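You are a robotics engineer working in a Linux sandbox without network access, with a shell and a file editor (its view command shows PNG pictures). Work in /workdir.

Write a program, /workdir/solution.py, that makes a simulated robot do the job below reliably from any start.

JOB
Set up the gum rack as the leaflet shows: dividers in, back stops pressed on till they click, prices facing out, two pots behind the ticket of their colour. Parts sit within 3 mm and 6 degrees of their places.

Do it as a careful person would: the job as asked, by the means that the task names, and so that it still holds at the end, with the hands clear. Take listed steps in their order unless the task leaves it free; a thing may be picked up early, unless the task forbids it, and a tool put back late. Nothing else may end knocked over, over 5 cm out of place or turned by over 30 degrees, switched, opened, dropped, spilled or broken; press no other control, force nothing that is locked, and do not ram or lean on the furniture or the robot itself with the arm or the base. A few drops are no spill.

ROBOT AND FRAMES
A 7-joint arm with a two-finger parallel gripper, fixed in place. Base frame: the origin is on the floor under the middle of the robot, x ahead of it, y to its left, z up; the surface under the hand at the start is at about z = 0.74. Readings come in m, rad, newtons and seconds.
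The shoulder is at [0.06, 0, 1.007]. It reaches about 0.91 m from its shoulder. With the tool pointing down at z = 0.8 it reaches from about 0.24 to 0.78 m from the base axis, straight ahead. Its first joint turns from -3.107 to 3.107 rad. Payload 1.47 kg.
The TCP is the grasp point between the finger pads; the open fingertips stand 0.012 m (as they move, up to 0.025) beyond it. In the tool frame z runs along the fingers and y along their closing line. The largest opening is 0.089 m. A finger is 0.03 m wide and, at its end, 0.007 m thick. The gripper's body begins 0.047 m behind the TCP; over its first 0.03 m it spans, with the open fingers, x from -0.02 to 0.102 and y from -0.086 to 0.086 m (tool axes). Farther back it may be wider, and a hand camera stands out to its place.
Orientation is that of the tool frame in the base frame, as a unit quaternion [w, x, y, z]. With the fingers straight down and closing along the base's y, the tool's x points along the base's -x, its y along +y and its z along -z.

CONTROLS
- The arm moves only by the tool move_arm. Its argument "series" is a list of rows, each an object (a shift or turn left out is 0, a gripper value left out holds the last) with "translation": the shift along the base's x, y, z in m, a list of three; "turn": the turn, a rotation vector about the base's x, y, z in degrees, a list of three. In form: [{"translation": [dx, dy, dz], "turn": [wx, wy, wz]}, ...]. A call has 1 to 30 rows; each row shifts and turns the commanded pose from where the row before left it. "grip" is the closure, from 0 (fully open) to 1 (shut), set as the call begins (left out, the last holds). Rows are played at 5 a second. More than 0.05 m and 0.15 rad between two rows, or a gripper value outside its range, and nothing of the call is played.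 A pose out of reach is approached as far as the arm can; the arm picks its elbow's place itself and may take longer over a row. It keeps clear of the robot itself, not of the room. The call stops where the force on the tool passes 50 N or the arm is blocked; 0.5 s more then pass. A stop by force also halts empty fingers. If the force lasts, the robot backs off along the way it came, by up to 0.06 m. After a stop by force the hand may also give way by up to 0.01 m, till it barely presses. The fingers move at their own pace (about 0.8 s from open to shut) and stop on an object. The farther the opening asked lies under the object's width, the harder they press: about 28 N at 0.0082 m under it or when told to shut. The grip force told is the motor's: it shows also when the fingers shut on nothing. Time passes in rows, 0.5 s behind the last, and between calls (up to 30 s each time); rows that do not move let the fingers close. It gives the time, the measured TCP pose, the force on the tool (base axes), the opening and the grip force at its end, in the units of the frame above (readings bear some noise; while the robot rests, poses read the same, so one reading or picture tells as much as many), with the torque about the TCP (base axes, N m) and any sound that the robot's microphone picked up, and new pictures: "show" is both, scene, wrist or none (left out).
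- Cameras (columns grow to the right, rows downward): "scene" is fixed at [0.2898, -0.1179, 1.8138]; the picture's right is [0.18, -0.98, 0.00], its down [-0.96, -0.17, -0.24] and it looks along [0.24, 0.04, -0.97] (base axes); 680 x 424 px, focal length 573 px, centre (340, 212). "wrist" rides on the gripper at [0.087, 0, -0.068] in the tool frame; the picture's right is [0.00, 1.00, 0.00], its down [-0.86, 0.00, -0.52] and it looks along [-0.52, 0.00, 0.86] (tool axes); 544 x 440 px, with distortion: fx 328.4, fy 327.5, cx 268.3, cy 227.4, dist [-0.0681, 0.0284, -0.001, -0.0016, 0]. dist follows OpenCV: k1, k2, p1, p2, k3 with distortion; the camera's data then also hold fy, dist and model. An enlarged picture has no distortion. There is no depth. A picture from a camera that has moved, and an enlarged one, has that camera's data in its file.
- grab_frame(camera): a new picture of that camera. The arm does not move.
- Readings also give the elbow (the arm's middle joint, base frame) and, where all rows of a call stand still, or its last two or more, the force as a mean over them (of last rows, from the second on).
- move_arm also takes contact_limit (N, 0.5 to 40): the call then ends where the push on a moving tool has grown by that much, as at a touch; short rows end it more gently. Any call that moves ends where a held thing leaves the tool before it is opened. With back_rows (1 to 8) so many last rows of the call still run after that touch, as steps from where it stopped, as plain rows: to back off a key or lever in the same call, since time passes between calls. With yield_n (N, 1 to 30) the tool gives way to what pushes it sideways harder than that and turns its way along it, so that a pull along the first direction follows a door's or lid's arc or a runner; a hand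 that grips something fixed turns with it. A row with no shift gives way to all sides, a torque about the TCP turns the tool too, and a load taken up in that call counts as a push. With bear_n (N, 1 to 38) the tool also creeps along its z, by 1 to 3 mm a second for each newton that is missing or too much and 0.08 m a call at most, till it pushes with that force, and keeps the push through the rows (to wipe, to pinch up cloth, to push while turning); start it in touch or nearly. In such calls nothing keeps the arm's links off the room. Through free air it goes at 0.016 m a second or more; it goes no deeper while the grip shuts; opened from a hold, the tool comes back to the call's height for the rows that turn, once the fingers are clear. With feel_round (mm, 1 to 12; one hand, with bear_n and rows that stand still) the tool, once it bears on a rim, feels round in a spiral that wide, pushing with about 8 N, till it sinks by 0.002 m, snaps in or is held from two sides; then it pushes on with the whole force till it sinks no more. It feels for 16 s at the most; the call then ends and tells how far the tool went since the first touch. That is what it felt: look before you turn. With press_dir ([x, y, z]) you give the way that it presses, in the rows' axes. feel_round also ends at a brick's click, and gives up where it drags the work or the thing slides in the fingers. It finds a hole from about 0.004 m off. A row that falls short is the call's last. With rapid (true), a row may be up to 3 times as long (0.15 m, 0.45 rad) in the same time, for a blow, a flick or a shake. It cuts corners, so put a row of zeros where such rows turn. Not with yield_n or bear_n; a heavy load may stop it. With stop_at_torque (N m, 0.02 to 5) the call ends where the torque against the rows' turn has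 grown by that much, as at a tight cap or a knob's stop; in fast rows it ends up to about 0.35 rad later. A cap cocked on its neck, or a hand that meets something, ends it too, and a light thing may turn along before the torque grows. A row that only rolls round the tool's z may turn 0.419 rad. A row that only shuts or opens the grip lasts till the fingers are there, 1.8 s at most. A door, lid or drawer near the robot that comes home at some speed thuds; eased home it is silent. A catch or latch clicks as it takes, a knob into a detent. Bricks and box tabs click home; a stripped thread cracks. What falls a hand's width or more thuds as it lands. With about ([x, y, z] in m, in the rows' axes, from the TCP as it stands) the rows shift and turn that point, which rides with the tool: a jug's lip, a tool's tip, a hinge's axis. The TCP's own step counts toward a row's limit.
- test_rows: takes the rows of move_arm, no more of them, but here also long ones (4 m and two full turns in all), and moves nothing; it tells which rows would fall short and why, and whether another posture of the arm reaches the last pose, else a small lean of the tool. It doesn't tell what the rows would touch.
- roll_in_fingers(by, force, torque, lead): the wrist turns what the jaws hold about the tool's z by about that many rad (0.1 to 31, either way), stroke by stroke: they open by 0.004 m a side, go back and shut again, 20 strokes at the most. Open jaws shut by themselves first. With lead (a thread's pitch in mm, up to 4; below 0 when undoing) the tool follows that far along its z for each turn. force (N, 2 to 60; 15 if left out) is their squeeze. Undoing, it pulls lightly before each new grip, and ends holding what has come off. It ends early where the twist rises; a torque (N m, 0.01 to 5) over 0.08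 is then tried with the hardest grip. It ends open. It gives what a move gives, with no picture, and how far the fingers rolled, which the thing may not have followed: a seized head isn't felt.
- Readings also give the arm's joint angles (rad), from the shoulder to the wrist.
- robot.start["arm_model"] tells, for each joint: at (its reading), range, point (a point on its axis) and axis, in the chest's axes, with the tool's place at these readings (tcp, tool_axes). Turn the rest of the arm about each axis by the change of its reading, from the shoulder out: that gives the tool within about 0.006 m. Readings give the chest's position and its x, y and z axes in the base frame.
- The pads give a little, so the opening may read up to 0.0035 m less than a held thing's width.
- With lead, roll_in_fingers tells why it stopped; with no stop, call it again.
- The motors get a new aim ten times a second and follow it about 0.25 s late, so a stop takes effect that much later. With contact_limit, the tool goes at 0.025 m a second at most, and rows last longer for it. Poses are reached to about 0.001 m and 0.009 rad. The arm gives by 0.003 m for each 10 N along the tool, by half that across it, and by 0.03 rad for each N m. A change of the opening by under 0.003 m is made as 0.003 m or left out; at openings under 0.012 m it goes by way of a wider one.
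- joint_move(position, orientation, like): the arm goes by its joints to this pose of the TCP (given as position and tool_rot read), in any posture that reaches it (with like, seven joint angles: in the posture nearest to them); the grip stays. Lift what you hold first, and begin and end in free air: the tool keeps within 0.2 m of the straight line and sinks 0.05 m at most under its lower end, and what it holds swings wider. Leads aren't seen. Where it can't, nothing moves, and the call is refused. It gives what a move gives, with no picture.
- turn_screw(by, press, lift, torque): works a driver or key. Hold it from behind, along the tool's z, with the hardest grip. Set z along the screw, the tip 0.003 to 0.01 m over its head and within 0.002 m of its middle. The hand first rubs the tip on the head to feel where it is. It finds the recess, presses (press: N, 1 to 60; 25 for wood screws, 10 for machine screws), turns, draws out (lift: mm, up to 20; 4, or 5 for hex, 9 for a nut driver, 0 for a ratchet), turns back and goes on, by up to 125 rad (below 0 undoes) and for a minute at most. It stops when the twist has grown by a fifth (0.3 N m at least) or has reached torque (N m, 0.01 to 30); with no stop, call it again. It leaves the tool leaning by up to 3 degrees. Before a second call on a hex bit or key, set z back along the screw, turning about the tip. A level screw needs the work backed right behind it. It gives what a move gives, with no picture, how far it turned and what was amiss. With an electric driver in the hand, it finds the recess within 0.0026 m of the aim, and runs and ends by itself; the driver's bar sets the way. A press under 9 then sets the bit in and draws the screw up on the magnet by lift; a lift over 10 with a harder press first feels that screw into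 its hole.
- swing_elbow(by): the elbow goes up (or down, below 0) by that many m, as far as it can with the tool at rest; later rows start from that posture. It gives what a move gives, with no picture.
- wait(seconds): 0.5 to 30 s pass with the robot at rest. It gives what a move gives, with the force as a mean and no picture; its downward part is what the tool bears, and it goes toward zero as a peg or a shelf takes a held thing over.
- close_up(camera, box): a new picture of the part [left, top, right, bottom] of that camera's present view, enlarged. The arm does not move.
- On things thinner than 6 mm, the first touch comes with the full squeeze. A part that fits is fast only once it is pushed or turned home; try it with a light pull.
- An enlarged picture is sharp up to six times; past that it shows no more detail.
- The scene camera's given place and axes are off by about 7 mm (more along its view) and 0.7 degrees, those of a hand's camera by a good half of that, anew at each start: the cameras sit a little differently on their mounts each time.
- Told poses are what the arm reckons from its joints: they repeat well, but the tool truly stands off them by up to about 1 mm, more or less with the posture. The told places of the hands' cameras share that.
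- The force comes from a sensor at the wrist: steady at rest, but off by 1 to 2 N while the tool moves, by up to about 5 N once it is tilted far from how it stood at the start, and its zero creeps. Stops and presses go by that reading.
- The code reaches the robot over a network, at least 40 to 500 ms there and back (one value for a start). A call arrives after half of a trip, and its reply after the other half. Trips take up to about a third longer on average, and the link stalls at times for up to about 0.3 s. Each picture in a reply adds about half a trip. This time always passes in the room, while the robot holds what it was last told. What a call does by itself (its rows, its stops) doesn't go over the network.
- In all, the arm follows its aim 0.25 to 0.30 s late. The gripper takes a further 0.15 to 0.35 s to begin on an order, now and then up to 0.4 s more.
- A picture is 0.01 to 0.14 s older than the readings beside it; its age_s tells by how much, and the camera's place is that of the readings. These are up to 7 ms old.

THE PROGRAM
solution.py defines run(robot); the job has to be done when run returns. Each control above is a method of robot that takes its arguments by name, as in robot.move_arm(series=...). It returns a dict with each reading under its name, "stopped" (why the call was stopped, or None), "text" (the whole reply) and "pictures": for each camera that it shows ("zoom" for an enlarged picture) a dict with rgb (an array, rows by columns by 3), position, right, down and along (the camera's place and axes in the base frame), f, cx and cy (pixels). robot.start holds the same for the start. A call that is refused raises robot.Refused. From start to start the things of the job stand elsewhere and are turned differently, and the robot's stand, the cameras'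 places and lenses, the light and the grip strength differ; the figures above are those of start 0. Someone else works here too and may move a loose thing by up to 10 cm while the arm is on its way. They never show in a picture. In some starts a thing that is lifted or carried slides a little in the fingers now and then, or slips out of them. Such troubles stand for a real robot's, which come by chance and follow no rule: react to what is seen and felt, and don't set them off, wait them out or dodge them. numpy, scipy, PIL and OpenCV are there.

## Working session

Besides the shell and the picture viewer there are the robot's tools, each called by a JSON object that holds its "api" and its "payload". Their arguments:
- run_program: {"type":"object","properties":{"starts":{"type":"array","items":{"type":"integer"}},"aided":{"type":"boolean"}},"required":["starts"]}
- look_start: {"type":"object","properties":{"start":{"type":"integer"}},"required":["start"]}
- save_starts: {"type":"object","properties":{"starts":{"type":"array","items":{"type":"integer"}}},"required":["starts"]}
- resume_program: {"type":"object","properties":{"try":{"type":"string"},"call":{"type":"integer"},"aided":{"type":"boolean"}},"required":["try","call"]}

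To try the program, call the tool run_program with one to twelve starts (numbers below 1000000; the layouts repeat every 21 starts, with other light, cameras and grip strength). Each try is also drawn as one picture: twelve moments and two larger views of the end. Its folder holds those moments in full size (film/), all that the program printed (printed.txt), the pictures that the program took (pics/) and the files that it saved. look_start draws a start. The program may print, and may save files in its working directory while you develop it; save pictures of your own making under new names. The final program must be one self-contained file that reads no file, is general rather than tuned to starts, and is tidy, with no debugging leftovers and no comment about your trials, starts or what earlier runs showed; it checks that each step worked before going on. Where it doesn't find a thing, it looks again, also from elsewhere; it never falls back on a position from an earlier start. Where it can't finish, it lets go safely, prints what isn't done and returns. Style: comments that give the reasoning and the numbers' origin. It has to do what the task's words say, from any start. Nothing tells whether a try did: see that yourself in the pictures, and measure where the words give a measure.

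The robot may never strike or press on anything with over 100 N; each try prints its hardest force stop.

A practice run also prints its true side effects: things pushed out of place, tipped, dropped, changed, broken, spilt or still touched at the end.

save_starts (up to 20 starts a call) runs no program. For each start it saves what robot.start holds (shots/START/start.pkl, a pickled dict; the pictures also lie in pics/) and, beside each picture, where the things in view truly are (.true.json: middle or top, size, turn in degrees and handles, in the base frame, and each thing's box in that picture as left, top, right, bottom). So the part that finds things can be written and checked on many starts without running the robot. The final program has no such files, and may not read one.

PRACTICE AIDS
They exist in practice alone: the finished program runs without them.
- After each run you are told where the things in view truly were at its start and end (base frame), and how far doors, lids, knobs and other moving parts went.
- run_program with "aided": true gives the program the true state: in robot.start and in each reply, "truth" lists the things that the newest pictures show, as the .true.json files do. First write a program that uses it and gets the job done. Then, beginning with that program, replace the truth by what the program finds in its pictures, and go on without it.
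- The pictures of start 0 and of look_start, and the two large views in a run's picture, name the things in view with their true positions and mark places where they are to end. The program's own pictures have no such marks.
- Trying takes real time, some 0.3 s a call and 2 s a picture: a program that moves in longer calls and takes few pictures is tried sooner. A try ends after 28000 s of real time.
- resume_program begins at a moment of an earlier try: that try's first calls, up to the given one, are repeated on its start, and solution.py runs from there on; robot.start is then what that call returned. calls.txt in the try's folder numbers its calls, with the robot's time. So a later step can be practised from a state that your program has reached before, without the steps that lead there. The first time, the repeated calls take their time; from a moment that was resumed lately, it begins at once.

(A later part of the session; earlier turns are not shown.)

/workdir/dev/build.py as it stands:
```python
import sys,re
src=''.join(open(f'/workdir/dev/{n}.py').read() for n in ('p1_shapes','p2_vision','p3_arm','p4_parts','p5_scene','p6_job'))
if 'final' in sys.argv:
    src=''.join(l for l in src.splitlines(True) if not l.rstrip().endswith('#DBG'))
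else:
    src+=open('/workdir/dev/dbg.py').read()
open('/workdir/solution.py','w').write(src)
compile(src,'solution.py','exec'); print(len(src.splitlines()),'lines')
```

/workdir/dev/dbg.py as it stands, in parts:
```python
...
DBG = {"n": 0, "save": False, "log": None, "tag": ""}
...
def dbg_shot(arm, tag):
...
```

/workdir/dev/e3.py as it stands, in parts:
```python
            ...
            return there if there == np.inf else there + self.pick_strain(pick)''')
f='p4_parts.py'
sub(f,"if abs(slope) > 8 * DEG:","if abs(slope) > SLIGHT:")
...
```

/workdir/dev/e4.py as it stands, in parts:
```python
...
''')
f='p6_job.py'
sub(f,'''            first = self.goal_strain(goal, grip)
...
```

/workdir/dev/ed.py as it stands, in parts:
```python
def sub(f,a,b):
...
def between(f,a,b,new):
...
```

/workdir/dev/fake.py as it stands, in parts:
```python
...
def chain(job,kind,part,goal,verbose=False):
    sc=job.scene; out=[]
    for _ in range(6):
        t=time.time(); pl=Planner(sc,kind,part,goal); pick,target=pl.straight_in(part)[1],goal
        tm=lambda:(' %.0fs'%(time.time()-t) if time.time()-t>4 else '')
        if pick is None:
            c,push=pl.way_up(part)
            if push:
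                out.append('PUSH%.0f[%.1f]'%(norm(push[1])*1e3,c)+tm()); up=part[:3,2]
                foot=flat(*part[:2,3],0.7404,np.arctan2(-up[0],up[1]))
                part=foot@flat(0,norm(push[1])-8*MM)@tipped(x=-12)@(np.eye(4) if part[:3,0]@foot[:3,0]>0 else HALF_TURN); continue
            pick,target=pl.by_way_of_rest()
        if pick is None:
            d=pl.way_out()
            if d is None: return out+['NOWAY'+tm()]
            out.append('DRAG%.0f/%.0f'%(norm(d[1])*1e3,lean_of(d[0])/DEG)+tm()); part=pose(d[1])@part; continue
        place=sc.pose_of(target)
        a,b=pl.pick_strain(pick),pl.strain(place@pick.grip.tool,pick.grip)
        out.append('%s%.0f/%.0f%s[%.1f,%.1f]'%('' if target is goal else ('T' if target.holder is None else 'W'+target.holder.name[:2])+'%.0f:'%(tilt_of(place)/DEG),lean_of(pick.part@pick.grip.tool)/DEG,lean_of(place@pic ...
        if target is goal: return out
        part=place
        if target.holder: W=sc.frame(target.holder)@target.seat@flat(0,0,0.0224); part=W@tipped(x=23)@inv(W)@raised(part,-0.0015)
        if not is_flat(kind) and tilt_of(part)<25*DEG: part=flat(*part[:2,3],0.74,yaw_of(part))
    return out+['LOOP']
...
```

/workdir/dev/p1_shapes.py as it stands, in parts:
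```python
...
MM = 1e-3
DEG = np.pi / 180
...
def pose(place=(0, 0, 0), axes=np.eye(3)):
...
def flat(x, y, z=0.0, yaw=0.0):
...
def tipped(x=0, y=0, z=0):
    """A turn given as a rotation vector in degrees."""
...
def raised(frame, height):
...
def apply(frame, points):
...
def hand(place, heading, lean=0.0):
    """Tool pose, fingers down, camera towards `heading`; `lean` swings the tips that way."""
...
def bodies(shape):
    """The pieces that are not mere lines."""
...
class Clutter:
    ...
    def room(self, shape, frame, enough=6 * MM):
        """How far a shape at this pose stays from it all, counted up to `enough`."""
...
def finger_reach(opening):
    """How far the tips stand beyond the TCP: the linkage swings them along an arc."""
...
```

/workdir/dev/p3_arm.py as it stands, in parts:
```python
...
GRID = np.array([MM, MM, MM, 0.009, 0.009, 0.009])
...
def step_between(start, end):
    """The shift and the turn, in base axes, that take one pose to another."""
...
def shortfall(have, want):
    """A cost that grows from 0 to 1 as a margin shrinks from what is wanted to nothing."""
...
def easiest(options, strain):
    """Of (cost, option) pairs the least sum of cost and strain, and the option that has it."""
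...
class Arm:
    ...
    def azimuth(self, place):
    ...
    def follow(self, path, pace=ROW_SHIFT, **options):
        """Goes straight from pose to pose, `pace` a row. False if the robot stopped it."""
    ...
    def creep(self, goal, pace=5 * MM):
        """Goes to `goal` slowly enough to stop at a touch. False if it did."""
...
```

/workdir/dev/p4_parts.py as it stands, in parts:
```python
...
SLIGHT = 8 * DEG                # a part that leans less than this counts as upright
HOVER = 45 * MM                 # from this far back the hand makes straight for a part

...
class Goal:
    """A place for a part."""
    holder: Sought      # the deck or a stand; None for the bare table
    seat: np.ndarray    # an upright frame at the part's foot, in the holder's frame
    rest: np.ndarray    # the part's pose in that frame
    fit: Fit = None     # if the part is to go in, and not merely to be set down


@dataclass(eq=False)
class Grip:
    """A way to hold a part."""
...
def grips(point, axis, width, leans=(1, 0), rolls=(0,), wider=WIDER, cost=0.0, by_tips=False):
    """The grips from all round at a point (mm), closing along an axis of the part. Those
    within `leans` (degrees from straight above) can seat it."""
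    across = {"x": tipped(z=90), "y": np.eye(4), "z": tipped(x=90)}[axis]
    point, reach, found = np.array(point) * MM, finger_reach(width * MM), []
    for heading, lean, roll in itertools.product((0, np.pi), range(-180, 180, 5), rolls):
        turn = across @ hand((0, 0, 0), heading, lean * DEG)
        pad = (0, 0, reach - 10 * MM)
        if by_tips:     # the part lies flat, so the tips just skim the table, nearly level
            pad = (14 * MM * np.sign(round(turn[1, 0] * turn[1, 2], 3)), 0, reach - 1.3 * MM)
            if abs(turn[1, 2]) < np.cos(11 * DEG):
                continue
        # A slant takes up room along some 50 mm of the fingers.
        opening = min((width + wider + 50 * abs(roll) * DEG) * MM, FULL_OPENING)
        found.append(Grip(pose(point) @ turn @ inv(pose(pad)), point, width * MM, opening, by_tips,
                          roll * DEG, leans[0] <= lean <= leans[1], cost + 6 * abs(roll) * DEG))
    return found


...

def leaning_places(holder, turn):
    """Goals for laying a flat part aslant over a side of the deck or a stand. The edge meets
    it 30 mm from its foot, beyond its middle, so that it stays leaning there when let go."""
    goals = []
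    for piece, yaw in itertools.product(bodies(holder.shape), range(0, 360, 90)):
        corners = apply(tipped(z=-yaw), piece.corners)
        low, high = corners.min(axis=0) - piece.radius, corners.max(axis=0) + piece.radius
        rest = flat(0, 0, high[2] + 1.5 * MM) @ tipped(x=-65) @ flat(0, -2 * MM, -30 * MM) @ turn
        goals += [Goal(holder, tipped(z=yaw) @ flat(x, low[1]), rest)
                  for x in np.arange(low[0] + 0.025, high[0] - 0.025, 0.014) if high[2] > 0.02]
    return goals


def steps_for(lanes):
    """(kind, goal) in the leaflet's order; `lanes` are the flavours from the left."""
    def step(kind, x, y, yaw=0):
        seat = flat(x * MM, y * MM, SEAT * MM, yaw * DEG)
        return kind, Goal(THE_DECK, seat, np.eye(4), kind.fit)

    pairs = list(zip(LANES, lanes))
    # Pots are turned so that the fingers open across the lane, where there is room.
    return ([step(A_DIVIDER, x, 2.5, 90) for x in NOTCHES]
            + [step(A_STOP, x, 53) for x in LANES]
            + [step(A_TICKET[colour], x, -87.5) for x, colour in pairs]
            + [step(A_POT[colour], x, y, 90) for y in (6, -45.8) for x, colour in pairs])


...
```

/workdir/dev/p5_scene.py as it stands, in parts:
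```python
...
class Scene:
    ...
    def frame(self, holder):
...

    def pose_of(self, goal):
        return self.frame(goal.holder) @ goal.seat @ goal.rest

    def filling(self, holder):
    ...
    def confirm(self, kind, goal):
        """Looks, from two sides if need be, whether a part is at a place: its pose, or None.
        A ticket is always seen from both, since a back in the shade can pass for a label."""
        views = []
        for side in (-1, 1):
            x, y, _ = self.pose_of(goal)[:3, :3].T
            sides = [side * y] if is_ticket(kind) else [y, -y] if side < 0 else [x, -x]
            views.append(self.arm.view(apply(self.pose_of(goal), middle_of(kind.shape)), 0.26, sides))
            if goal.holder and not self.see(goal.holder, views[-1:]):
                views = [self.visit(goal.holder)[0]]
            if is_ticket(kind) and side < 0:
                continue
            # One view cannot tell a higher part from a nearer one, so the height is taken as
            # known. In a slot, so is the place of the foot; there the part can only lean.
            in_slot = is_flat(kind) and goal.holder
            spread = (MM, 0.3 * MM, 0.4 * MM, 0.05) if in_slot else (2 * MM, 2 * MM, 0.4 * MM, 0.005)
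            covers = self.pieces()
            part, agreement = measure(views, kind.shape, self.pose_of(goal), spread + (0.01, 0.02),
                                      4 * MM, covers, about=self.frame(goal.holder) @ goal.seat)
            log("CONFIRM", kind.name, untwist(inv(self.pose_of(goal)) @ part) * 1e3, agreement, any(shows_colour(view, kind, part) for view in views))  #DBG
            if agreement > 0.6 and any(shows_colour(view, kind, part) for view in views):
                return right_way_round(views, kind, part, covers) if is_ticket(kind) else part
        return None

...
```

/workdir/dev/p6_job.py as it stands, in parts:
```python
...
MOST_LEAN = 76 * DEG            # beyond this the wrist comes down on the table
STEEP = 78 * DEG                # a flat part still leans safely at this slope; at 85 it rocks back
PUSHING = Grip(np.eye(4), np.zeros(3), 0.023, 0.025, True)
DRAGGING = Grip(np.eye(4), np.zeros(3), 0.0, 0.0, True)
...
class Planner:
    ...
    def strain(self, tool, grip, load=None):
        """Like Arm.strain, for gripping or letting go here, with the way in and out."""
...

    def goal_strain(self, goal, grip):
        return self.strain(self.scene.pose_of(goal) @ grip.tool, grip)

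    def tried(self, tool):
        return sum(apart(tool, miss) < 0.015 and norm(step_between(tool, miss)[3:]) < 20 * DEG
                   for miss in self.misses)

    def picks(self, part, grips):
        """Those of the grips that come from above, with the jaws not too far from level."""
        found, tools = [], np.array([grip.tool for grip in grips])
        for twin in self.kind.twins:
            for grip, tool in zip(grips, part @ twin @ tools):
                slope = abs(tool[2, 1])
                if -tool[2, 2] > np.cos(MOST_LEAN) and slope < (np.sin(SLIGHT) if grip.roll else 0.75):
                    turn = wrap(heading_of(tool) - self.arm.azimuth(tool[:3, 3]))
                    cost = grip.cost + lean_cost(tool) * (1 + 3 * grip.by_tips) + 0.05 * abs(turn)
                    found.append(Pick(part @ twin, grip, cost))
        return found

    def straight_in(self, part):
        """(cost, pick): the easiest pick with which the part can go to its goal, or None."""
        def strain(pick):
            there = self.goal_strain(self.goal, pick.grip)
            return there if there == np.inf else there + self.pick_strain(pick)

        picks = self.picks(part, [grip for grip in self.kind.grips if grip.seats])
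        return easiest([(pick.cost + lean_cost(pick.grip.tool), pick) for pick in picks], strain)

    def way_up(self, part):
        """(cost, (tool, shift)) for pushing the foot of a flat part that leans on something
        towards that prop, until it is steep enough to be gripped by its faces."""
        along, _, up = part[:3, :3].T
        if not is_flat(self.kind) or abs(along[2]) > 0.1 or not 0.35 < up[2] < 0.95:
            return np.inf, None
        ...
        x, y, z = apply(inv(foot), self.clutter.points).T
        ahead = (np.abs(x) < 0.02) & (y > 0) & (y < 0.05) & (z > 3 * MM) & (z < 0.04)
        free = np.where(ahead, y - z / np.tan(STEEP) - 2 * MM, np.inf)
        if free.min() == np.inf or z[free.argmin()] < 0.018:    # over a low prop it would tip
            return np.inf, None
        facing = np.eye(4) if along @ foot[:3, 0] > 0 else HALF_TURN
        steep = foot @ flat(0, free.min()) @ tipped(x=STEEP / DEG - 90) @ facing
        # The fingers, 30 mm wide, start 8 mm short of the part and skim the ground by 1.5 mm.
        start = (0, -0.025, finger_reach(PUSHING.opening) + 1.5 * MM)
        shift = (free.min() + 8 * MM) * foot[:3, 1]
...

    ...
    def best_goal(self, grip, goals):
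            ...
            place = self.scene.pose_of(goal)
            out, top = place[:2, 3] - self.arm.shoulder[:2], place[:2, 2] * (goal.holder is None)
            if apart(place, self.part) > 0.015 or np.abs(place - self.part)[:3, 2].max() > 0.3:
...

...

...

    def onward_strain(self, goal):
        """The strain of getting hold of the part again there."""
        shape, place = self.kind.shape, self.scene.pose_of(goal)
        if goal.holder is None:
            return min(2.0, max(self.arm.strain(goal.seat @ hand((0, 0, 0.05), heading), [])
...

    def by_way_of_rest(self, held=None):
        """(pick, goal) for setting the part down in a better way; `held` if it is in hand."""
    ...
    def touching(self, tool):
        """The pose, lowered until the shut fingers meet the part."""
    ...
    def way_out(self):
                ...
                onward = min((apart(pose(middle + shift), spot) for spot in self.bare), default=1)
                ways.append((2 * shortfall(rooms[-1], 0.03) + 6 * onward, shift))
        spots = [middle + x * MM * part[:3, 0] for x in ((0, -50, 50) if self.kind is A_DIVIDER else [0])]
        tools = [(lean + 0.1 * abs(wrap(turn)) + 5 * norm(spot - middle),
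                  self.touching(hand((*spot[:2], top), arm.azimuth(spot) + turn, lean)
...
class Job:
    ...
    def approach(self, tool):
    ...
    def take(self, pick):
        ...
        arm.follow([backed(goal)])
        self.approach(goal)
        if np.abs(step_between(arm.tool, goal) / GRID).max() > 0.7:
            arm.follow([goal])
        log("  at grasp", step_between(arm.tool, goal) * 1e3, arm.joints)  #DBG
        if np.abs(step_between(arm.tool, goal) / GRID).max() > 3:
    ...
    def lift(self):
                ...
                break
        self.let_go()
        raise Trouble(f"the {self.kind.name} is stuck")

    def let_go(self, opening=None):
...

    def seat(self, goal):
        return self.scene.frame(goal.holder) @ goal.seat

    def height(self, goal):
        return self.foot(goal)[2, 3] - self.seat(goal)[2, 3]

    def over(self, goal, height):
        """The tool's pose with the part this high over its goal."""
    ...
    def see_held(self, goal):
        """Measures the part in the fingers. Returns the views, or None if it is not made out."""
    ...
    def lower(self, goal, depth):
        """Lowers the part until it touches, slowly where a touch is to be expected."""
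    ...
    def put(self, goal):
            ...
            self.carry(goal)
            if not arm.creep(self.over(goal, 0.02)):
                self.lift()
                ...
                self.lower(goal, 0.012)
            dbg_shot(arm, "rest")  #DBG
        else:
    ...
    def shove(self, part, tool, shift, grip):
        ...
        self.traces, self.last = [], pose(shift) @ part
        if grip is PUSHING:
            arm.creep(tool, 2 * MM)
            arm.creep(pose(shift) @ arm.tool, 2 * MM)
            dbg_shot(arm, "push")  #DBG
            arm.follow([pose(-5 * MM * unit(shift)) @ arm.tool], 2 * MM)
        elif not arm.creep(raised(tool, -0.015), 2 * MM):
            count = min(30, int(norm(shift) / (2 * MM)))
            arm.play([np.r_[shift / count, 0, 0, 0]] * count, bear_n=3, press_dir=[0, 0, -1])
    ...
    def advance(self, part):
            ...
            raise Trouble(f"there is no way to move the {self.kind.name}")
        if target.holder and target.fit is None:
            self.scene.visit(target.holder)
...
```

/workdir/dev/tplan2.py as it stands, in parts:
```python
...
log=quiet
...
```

```bash
cd /workdir/dev && cat > e5.py <<'E'
from ed import *
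f='p4_parts.py'
between(f,'def leaning_places','def steps_for','''def leaning_places(holder, turn):
    """Goals for holding a flat part aslant over a side of the deck or a stand, with 6 mm or
    more of it beyond that edge. The seat's y points into the side."""
    rest = flat(0, -33 * MM, 6 * MM) @ tipped(x=ASLANT - 90) @ turn
    goals = []
    for piece, yaw in itertools.product(bodies(holder.shape), range(0, 360, 90)):
        corners = apply(tipped(z=-yaw), piece.corners)
        low, high = corners.min(axis=0) - piece.radius, corners.max(axis=0) + piece.radius
        goals += [Goal(holder, tipped(z=yaw) @ flat(x, low[1]), rest)
                  for x in np.arange(low[0] + 0.025, high[0] - 0.025, 0.014) if high[2] > 0.02]
    return goals


''')
sub(f,"HOVER = 45","""# A flat part that lies is stood up against a low wall: laid over its edge at the first slope
# (degrees), and its foot pushed in until it has the second. At 85 it would rock back.
ASLANT, STEEP, PUSH_IN = 33, 78, 27.5 * MM
HOVER = 45""")
sub(f,"reach - 1.3 * MM)","reach - 0.7 * MM)")
f='p6_job.py'
sub(f,'''STEEP = 78 * DEG                # a flat part still leans safely at this slope; at 85 it rocks back
''','')
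sub(f,"np.tan(STEEP)","np.tan(STEEP * DEG)")
sub(f,"STEEP / DEG - 90","STEEP - 90")
sub(f,'''        # The fingers, 30 mm wide, start 8 mm short of the part and skim the ground by 1.5 mm.
        start = (0, -0.025, finger_reach(PUSHING.opening) + 1.5 * MM)''','''        # The fingers, 30 mm wide, start on the ground 8 mm short of the part.
        start = (0, -0.025, finger_reach(PUSHING.opening) + MM)''')
sub(f,'''    def goal_strain(self, goal, grip):
        return self.strain(self.scene.pose_of(goal) @ grip.tool, grip)
''','''    def goal_strain(self, goal, grip):
        tool = self.scene.pose_of(goal) @ grip.tool
        if not goal.is_wall():
            return self.strain(tool, grip)
        if abs(grip.tool[2, 1]) < 0.9:      # one finger has to be at the part's foot
            return np.inf
        shift = PUSH_IN * self.scene.seat(goal)[:3, 1]
        grip = replace(grip, opening=grip.width + 10 * MM)
        return max(self.strain(tool, grip), self.strain(pose(shift) @ tool, grip, []))
''')
between(f,'''        shape, place = self.kind.shape, self.scene.pose_of(goal)
        if goal.holder is None:''','''    def by_way_of_rest''','''        seat = self.scene.seat(goal)
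        if not goal.is_wall():
            return min(2.0, max(self.arm.strain(seat @ hand((0, 0, 0.05), heading), [])
                                for heading in (0, np.pi)))
        if self.clutter.room(self.kind.shape, raised(seat @ goal.rest, 2 * MM)) < 1.5 * MM:
            return np.inf
        steep = flat(0, -7 * MM) @ tipped(x=STEEP - ASLANT) @ pose(axes=goal.rest[:3, :3])
        return self.straight_in(seat @ steep)[0]

''')
sub(f,"place[:2, 2] * (goal.holder is None)","place[:2, 2] * (not goal.is_wall())")
sub(f,'''    def seat(self, goal):
        return self.scene.frame(goal.holder) @ goal.seat

''','')
s=open(f).read().replace('self.seat(goal)','self.scene.seat(goal)').replace("if target.holder and target.fit is None:","if target.is_wall():"); open(f,'w').write(s)
sub('p5_scene.py','''    def pose_of(self, goal):
        return self.frame(goal.holder) @ goal.seat @ goal.rest
''','''    def seat(self, goal):
        return self.frame(goal.holder) @ goal.seat

    def pose_of(self, goal):
        return self.seat(goal) @ goal.rest
''')
sub('p5_scene.py',"about=self.frame(goal.holder) @ goal.seat)","about=self.seat(goal))")
sub('p4_parts.py','''merely to be set down
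''','''merely to be set down

    def is_wall(self):
        return self.holder is not None and self.fit is None
''')
between(f,'''        self.approach(goal)
        if np.abs''','''        log("  at grasp"''','''        if not grip.by_tips:
            self.approach(goal)
        elif not arm.creep(goal, 3 * MM):       # the ground may be felt a little early
            goal = raised(goal, np.clip(arm.tool[2, 3] + MM - goal[2, 3], 0, 3 * MM))
        if np.abs(step_between(arm.tool, goal) / GRID).max() > 0.7:
            arm.creep(goal)
''')
between(f,'''            if not arm.creep(self.over(goal, 0.02)):''','''            dbg_shot(arm, "rest")''','''            if arm.creep(self.over(goal, 0.02)):
                self.see_held(goal)
                self.lower(goal, 0.012)
''')
sub(f,'''        self.let_go()

    def shove''','''        if goal.is_wall():
            self.stand_up(goal)
        else:
            self.let_go()

    def stand_up(self, goal):
        """Drops the flat part against its wall, and pushes its foot in with the lower finger."""
        arm, inwards = self.arm, self.scene.seat(goal)[:3, 1]
        end = pose(PUSH_IN * inwards) @ self.over(goal, 0)
        self.grip, arm.load = None, []
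        arm.grip(arm.opening + 10 * MM)
        arm.follow([raised(arm.tool, 3 * MM)])      # opening has pressed that finger on the table
        dbg_shot(arm, "dropped")  #DBG
        arm.creep(raised(end, arm.tool[2, 3] - end[2, 3]), 2 * MM)
        dbg_shot(arm, "stood")  #DBG
        self.let_go(arm.opening)

    def shove''')
between(f,'''        if grip is PUSHING:
            arm.creep(tool''','''            dbg_shot(arm, "push")''','''        touched = not arm.creep(raised(tool, -(2 if grip is PUSHING else 15) * MM), 1.5 * MM)
        if grip is PUSHING:
            arm.follow([raised(arm.tool, 2 * MM * touched)])
            arm.creep(pose(shift) @ raised(tool, arm.tool[2, 3] - tool[2, 3]), 2 * MM)
''')
sub(f,"        elif not arm.creep(raised(tool, -0.015), 2 * MM):\n","        elif touched:\n")
sub(f,"ways.append((2 * shortfall(rooms[-1], 0.03) + 6 * onward, shift))","""tight = shortfall(rooms[-1], 0.03) + np.mean([shortfall(room, 0.01) for room in rooms])
                ways.append((2 * tight + 6 * onward, shift))""")
between(f,"        tools = [(lean + 0.1","        return easiest(\n            [(one","""        tools = []
        for spot, turn, lean in itertools.product(spots, np.arange(-90, 91, 15) * DEG, np.arange(0, 46, 15) * DEG):
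            tool = self.touching(hand((*spot[:2], top), arm.azimuth(spot) + turn, lean)
                                 @ flat(0, 0, -finger_reach(0) - 0.02))
            # Pressed high up, a part that leans would tip over its prop.
            high = apply(tool, (0, 0, finger_reach(0)))[2] - spot[2]
            tools.append((lean + 0.1 * abs(turn) + 5 * norm(spot - middle) + 100 * high, tool))
""")
f='fake.py'
sub(f,"if target.holder: W=sc.frame(target.holder)@target.seat@flat(0,0,0.0224); part=W@tipped(x=23)@inv(W)@raised(part,-0.0015)","if target.holder: part=sc.seat(target)@flat(0,-7*MM)@tipped(x=STEEP-ASLANT)@pose(axes=target.rest[:3,:3])")
E
python3 e5.py && python3 build.py && export OMP_NUM_THREADS=1 OPENBLAS_NUM_THREADS=1 && (timeout 550 python3 tplan2.py ../runs/013_start45 dt 3 & timeout 550 python3 tplan2.py ../runs/013_start47 dt 3; wait) 2>&1 | cut -c1-220; cd ..; python3 dev/mont.py 1 /tmp/m.jpg 0.8 0.8 runs/016_start67/stray002.jpg
```

```text
2325 lines
45 d 0 out0.69 room6 Wdi57:0/33p[35,0,22]w44[0.9,0.6] 13s > 12/0p[0,0,40]w4[0.0,0.0]
45 d 1 out0.77 room6 Wde57:10/34p[62,0,22]w44[0.7,0.0] 10s > 12/0p[0,0,40]w4[0.3,0.0]
45 d 0 out0.71 room6 Wdi57:0/33p[62,0,22]w44[0.9,0.6] 13s > 12/0p[0,0,40]w4[0.0,0.0]
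47 d 0 out0.37 room5 Wde57:0/33p[35,0,22]w44[0.0,0.0] 41s > 12/0p[0,0,40]w4[0.3,0.0]
45 t 0 out0.79 room6 DRAG120/15 6s > Wdi57:0/33p[0,0,24]w48[0.0,0.2] 9s > 12/0p[0,0,42]w4[0.0,0.5]
45 t 1 out0.59 room6 Wdi57:0/33p[0,0,24]w48[0.0,0.3] 11s > 12/0p[0,0,42]w4[0.0,0.0]
45 t 0 out0.72 room6 T90:10/10p[0,0,24]w46[0.1,0.0] 5s > Wdi57:0/33p[0,0,24]w48[0.0,0.3] 11s > 12/0p[0,0,42]w4[0.0,0.0]
47 d 1 out0.67 room6 Wdi57:0/33p[0,0,22]w44[0.8,0.0] 48s > 12/0p[0,0,40]w4[0.0,0.0]
47 d 0 out0.52 room3 DRAG40/0 > DRAG120/0 > Wde57:0/33p[35,0,22]w44[0.1,0.0] 29s > 12/0p[0,0,40]w4[0.3,0.0]
47 t 0 out0.45 room2 Wde57:0/33p[0,0,24]w48[0.0,0.0] 9s > 12/0p[0,0,42]w4[0.0,0.0]
47 t 1 out0.46 room6 Wti57:0/33p[0,0,24]w48[0.0,0.2] 9s > 12/0p[0,0,42]w4[0.0,0.0]
47 t 0 out0.47 room6 Wdi57:0/33p[0,0,24]w48[0.0,0.0] 11s > 12/0p[0,0,42]w4[0.0,0.0]
```

View /tmp/m.jpg

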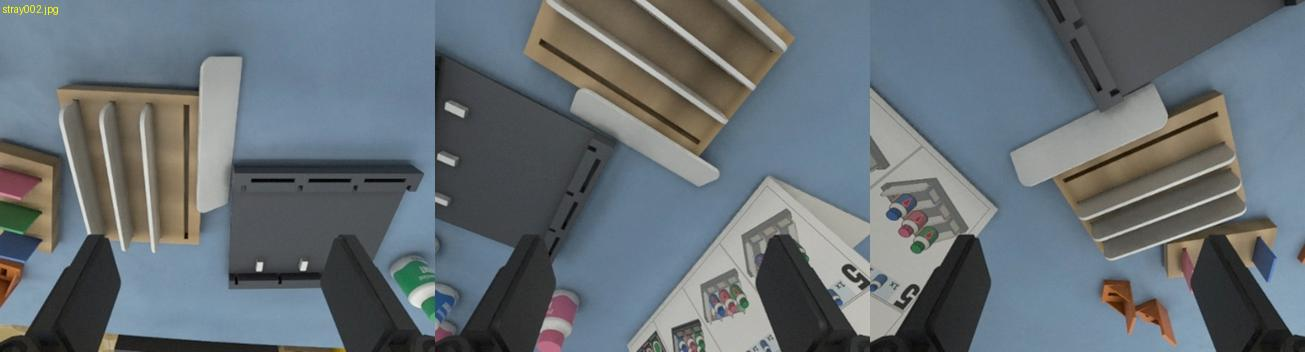

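```bash
cd /workdir && ls dev && wc -l dev/p*.py dev/dbg.py solution.py && cat dev/dbg.py
```

```text
base.py
build.py
chk.py
chk2.py
col.py
core.py
dbg.py
deckshift.py
e1.py
e2.py
e3.py
e4.py
e5.py
ed.py
fake.py
fitdeck.py
fitrest.py
fitstop.py
h1.pkl
h2.pkl
leaf.py
m.png
mont.py
o.txt
o1.txt
o2.txt
old
ortho.py
p1_shapes.py
p2_vision.py
p3_arm.py
p4_parts.py
p5_scene.py
p6_job.py
s_fit001.jpg
s_fit002.jpg
s_fit003.jpg
showL.py
sum.sh
t1.py
t2.py
t3.py
t4.py
t5.py
t6.py
t7.py
tk.py
tplan.py
tplan2.py
tstray.py
tv.py
   291 dev/p1_shapes.py
   405 dev/p2_vision.py
   280 dev/p3_arm.py
   248 dev/p4_parts.py
   329 dev/p5_scene.py
   668 dev/p6_job.py
   104 dev/dbg.py
  2325 solution.py
  4650 total


DROPS = {"divider": (0, 0.8), "ticket": (0, 0.8)}
DROPSEED = 0
DROPMAX = 4
ONLY = ("divider",)
DROPTILT = 0
DBG = {"n": 0, "save": False, "log": None, "tag": ""}
def log(*a):
    def f(v):
        if isinstance(v, np.ndarray) and v.shape == (4, 4):
            u = untwist(v); return "<" + " ".join(f"{x*1e3:.1f}" for x in u[:3]) + "|" + " ".join(f"{x/DEG:.1f}" for x in u[3:]) + ">"
        if isinstance(v, np.ndarray): return "[" + " ".join(f"{x:.2f}" for x in v.ravel()) + "]"
        if isinstance(v, (float, np.floating)): return f"{v:.2f}"
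        return str(v)
    s = " ".join(f(v) for v in a)
    if DBG["log"] is None: print(s)
    else: DBG["log"].write(s + "\n"); DBG["log"].flush()
def dbg_fit(sights, x, agreement):
    DBG["n"] += 1
    if DBG["log"] is not None or DBG["save"]:
        log("   fit", DBG["n"], x[:6] * 1e3, "agree", agreement, [len(s.points) for s in sights])
    if DBG["save"]:
        ims = []
        for s in sights:
            im = (255 * (s.view.rgb[:, :, ::-1] / 255) ** 0.7).astype(np.uint8); im = cv2.copyMakeBorder(im, 0, 600, 0, 0, 0)[:446].copy()
            ok = s.clear & (np.abs(s.misses(x)) < max(1.0, 0.3 * MM * s.scale))
            for u, o in zip(s.view.pixels(apply(s.place(x), s.points)), ok):
                cv2.circle(im, tuple(np.round(u).astype(int).tolist()), 1, (0, 255, 0) if o else (0, 0, 255), -1)
            ims.append(im)
        cv2.imwrite(f"{DBG['tag']}fit{DBG['n']:03d}.jpg", np.hstack(ims), [1, 80])
def dbg_start(robot):
    DBG["log"] = open("log.txt", "w"); DBG["save"] = True; DBG["truth"] = []; DBG["deck"] = None
def dbg_reply(arm, reply):
    DBG["time"] = reply.get("time")
    if DBG["log"] is None: return
    t = reply.get("text", "")
    extra = {k: v for k, v in reply.items() if k not in ('stopped','text','time','position','tool_rot','contact_force','mean force','ft_torque','gripper_width','grip_force','joint angles','elbow','pictures','truth','arm_model','chest position','chest axes') and 'joints allow' not in k}
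    log("      t", reply.get("time"), np.array(reply["position"]) * 1e3, "w", reply["gripper_width"] * 1e3, "F", np.array(reply["contact_force"]), "j", np.array(reply["joint angles"]), reply.get("stopped") or "", extra or "")
def dbg_truth(reply):
    if reply.get("truth") is not None: DBG["truth"] = [t for t in reply["truth"] if isinstance(t, dict)]
def dbg_near(kind, frame):
    h = max(p.corners[:, 2].max() + p.radius for p in kind.shape if p.corners is not None)
    c = apply(frame, (0, 0, h / 2)); key = kind.name.split()[-1]
    ts = [t for t in DBG.get("truth", []) if key in t["name"]]
    if not ts: return None
    t = min(ts, key=lambda t: norm(np.array(t["centre"]) - c))
    return (np.array(t["centre"]) - c) @ frame[:3, :3] * 1e3, t["yaw"], round(yaw_of(frame) / DEG, 1), t.get("tilt")
def dbg_cmp(kind, frame):
    r = dbg_near(kind, frame)
    if r: log("    truth-est", *r)
def dbg_seat(kind, seat):
    d = [t for t in DBG.get("truth", []) if t["name"] == "lane deck"]
    if d:
        r = dbg_near(kind, flat(*d[0]["centre"][:2], 0.74, d[0]["yaw"] * DEG) @ seat)
        if r: log("    truth-seat", *r)
def dbg_dump(kind, views, anchor, arm, scene, grip):
    if not DBG.get("dump", True): return
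    import pickle
    DBG["k"] = DBG.get("k", 0) + 1
    pics = [dict(v.picture, rgb=cv2.imencode(".png", v.picture["rgb"])[1]) for v in views]
    pickle.dump(dict(name=kind.name, pics=pics, tool=arm.tool, w=arm.opening, mount=arm.mount, gain=[v.gain for v in views], anchor=anchor, pinch=grip.pinch, things=dbg_things(scene), truth=DBG["truth"]), open(f"held{DBG['k']:03d}.pkl", "wb"))
def dbg_things(scene):
    shapes = [DECK, DIVIDER, BACK_STOP, DIVIDER_STAND, TICKET_STAND, *TICKETS.values(), *POTS.values()]
    return [([s is shape for s in shapes].index(True), p) for shape, p in scene.things()]
def dbg_shot(arm, tag):
    DBG["shot"] = DBG.get("shot", 0) + 1
    r = arm.robot.grab_frame(camera="wrist"); dbg_truth(r)
    log("  SHOT", tag, DBG["shot"], [(t["name"], t["centre"], t["yaw"], t.get("tilt")) for t in DBG["truth"] if norm(np.array(t["centre"]) - arm.tool[:3, 3]) < 0.07])
    cv2.imwrite(f"shot{DBG['shot']:03d}.jpg", r["pictures"]["wrist"]["rgb"][:, :, ::-1])
def dbg_stray(scene, kind, centre, known, views):
    import pickle
    DBG["s"] = DBG.get("s", 0) + 1
    pics = [dict(v.picture, rgb=cv2.imencode(".png", v.picture["rgb"])[1]) for v in views]
    shapes = [DECK, DIVIDER, BACK_STOP, DIVIDER_STAND, TICKET_STAND, *TICKETS.values(), *POTS.values()]
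    index = lambda shape: [s is shape for s in shapes].index(True)
    pickle.dump(dict(name=kind.name, pics=pics, tools=[v.tool for v in views], w=scene.arm.opening, mount=scene.arm.mount, gain=[v.gain for v in views], centre=centre, level=scene.arm.level,
                     leaflet=scene.arm.leaflet, things=[(index(s), p) for s, p in scene.things()], truth=DBG["truth"]), open(f"stray{DBG['s']:03d}.pkl", "wb"))
    if views: cv2.imwrite(f"stray{DBG['s']:03d}.jpg", np.hstack([v.rgb[:, :, ::-1] for v in views]))
def dbg_drop(job, goal):
    """Forced drops for testing: DROPS maps the number of a take to how it is dropped."""
    DBG["takes"] = DBG.get("takes", 0) + 1
    key = job.kind.name.split()[-1]
    done = DBG.setdefault("dropped", {}).setdefault(key, [])
    if key not in DROPS or job.goal in done or len(done) >= DROPMAX or job.last is None: return
    DBG["count" + key] = DBG.get("count" + key, 0) + 1
    rng = np.random.default_rng(int(abs(job.arm.tool[0, 3]) * 1e5) + DROPSEED + DBG["takes"])
    if DROPMAX == 1 and rng.random() > 0.5 and DBG["count" + key] < 3: return
    done.append(job.goal)
    arm = job.arm
    a, b = arm.aloft(arm.tool), arm.aloft(job.over(goal, 0))
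    t = rng.uniform(*DROPS[key])
    mid = a.copy(); mid[:3, 3] = a[:3, 3] * (1 - t) + b[:3, 3] * t
    mid = arm.within_reach(mid)
    if DROPTILT: mid = pose(mid[:3, 3]) @ tipped(*rng.uniform(-DROPTILT, DROPTILT, 2)) @ pose(axes=mid[:3, :3])
    job.traces = [goal] + job.traces[-1:]
    arm.follow([a, arm.aloft(mid)])
    log("FORCED DROP", key, t, arm.tool)
    arm.load = []
    step = np.r_[unit(b[:3, 3] - a[:3, 3]) * 0.012, 0, 0, 0]
    arm.play([step] * 4, grip=float(1 - (arm.opening + 0.012) / FULL_OPENING))
    raise Slipped("forced")
def dbg_steps(steps):
    return [s for s in steps if not ONLY or s[0].name.split()[-1] in ONLY]
```

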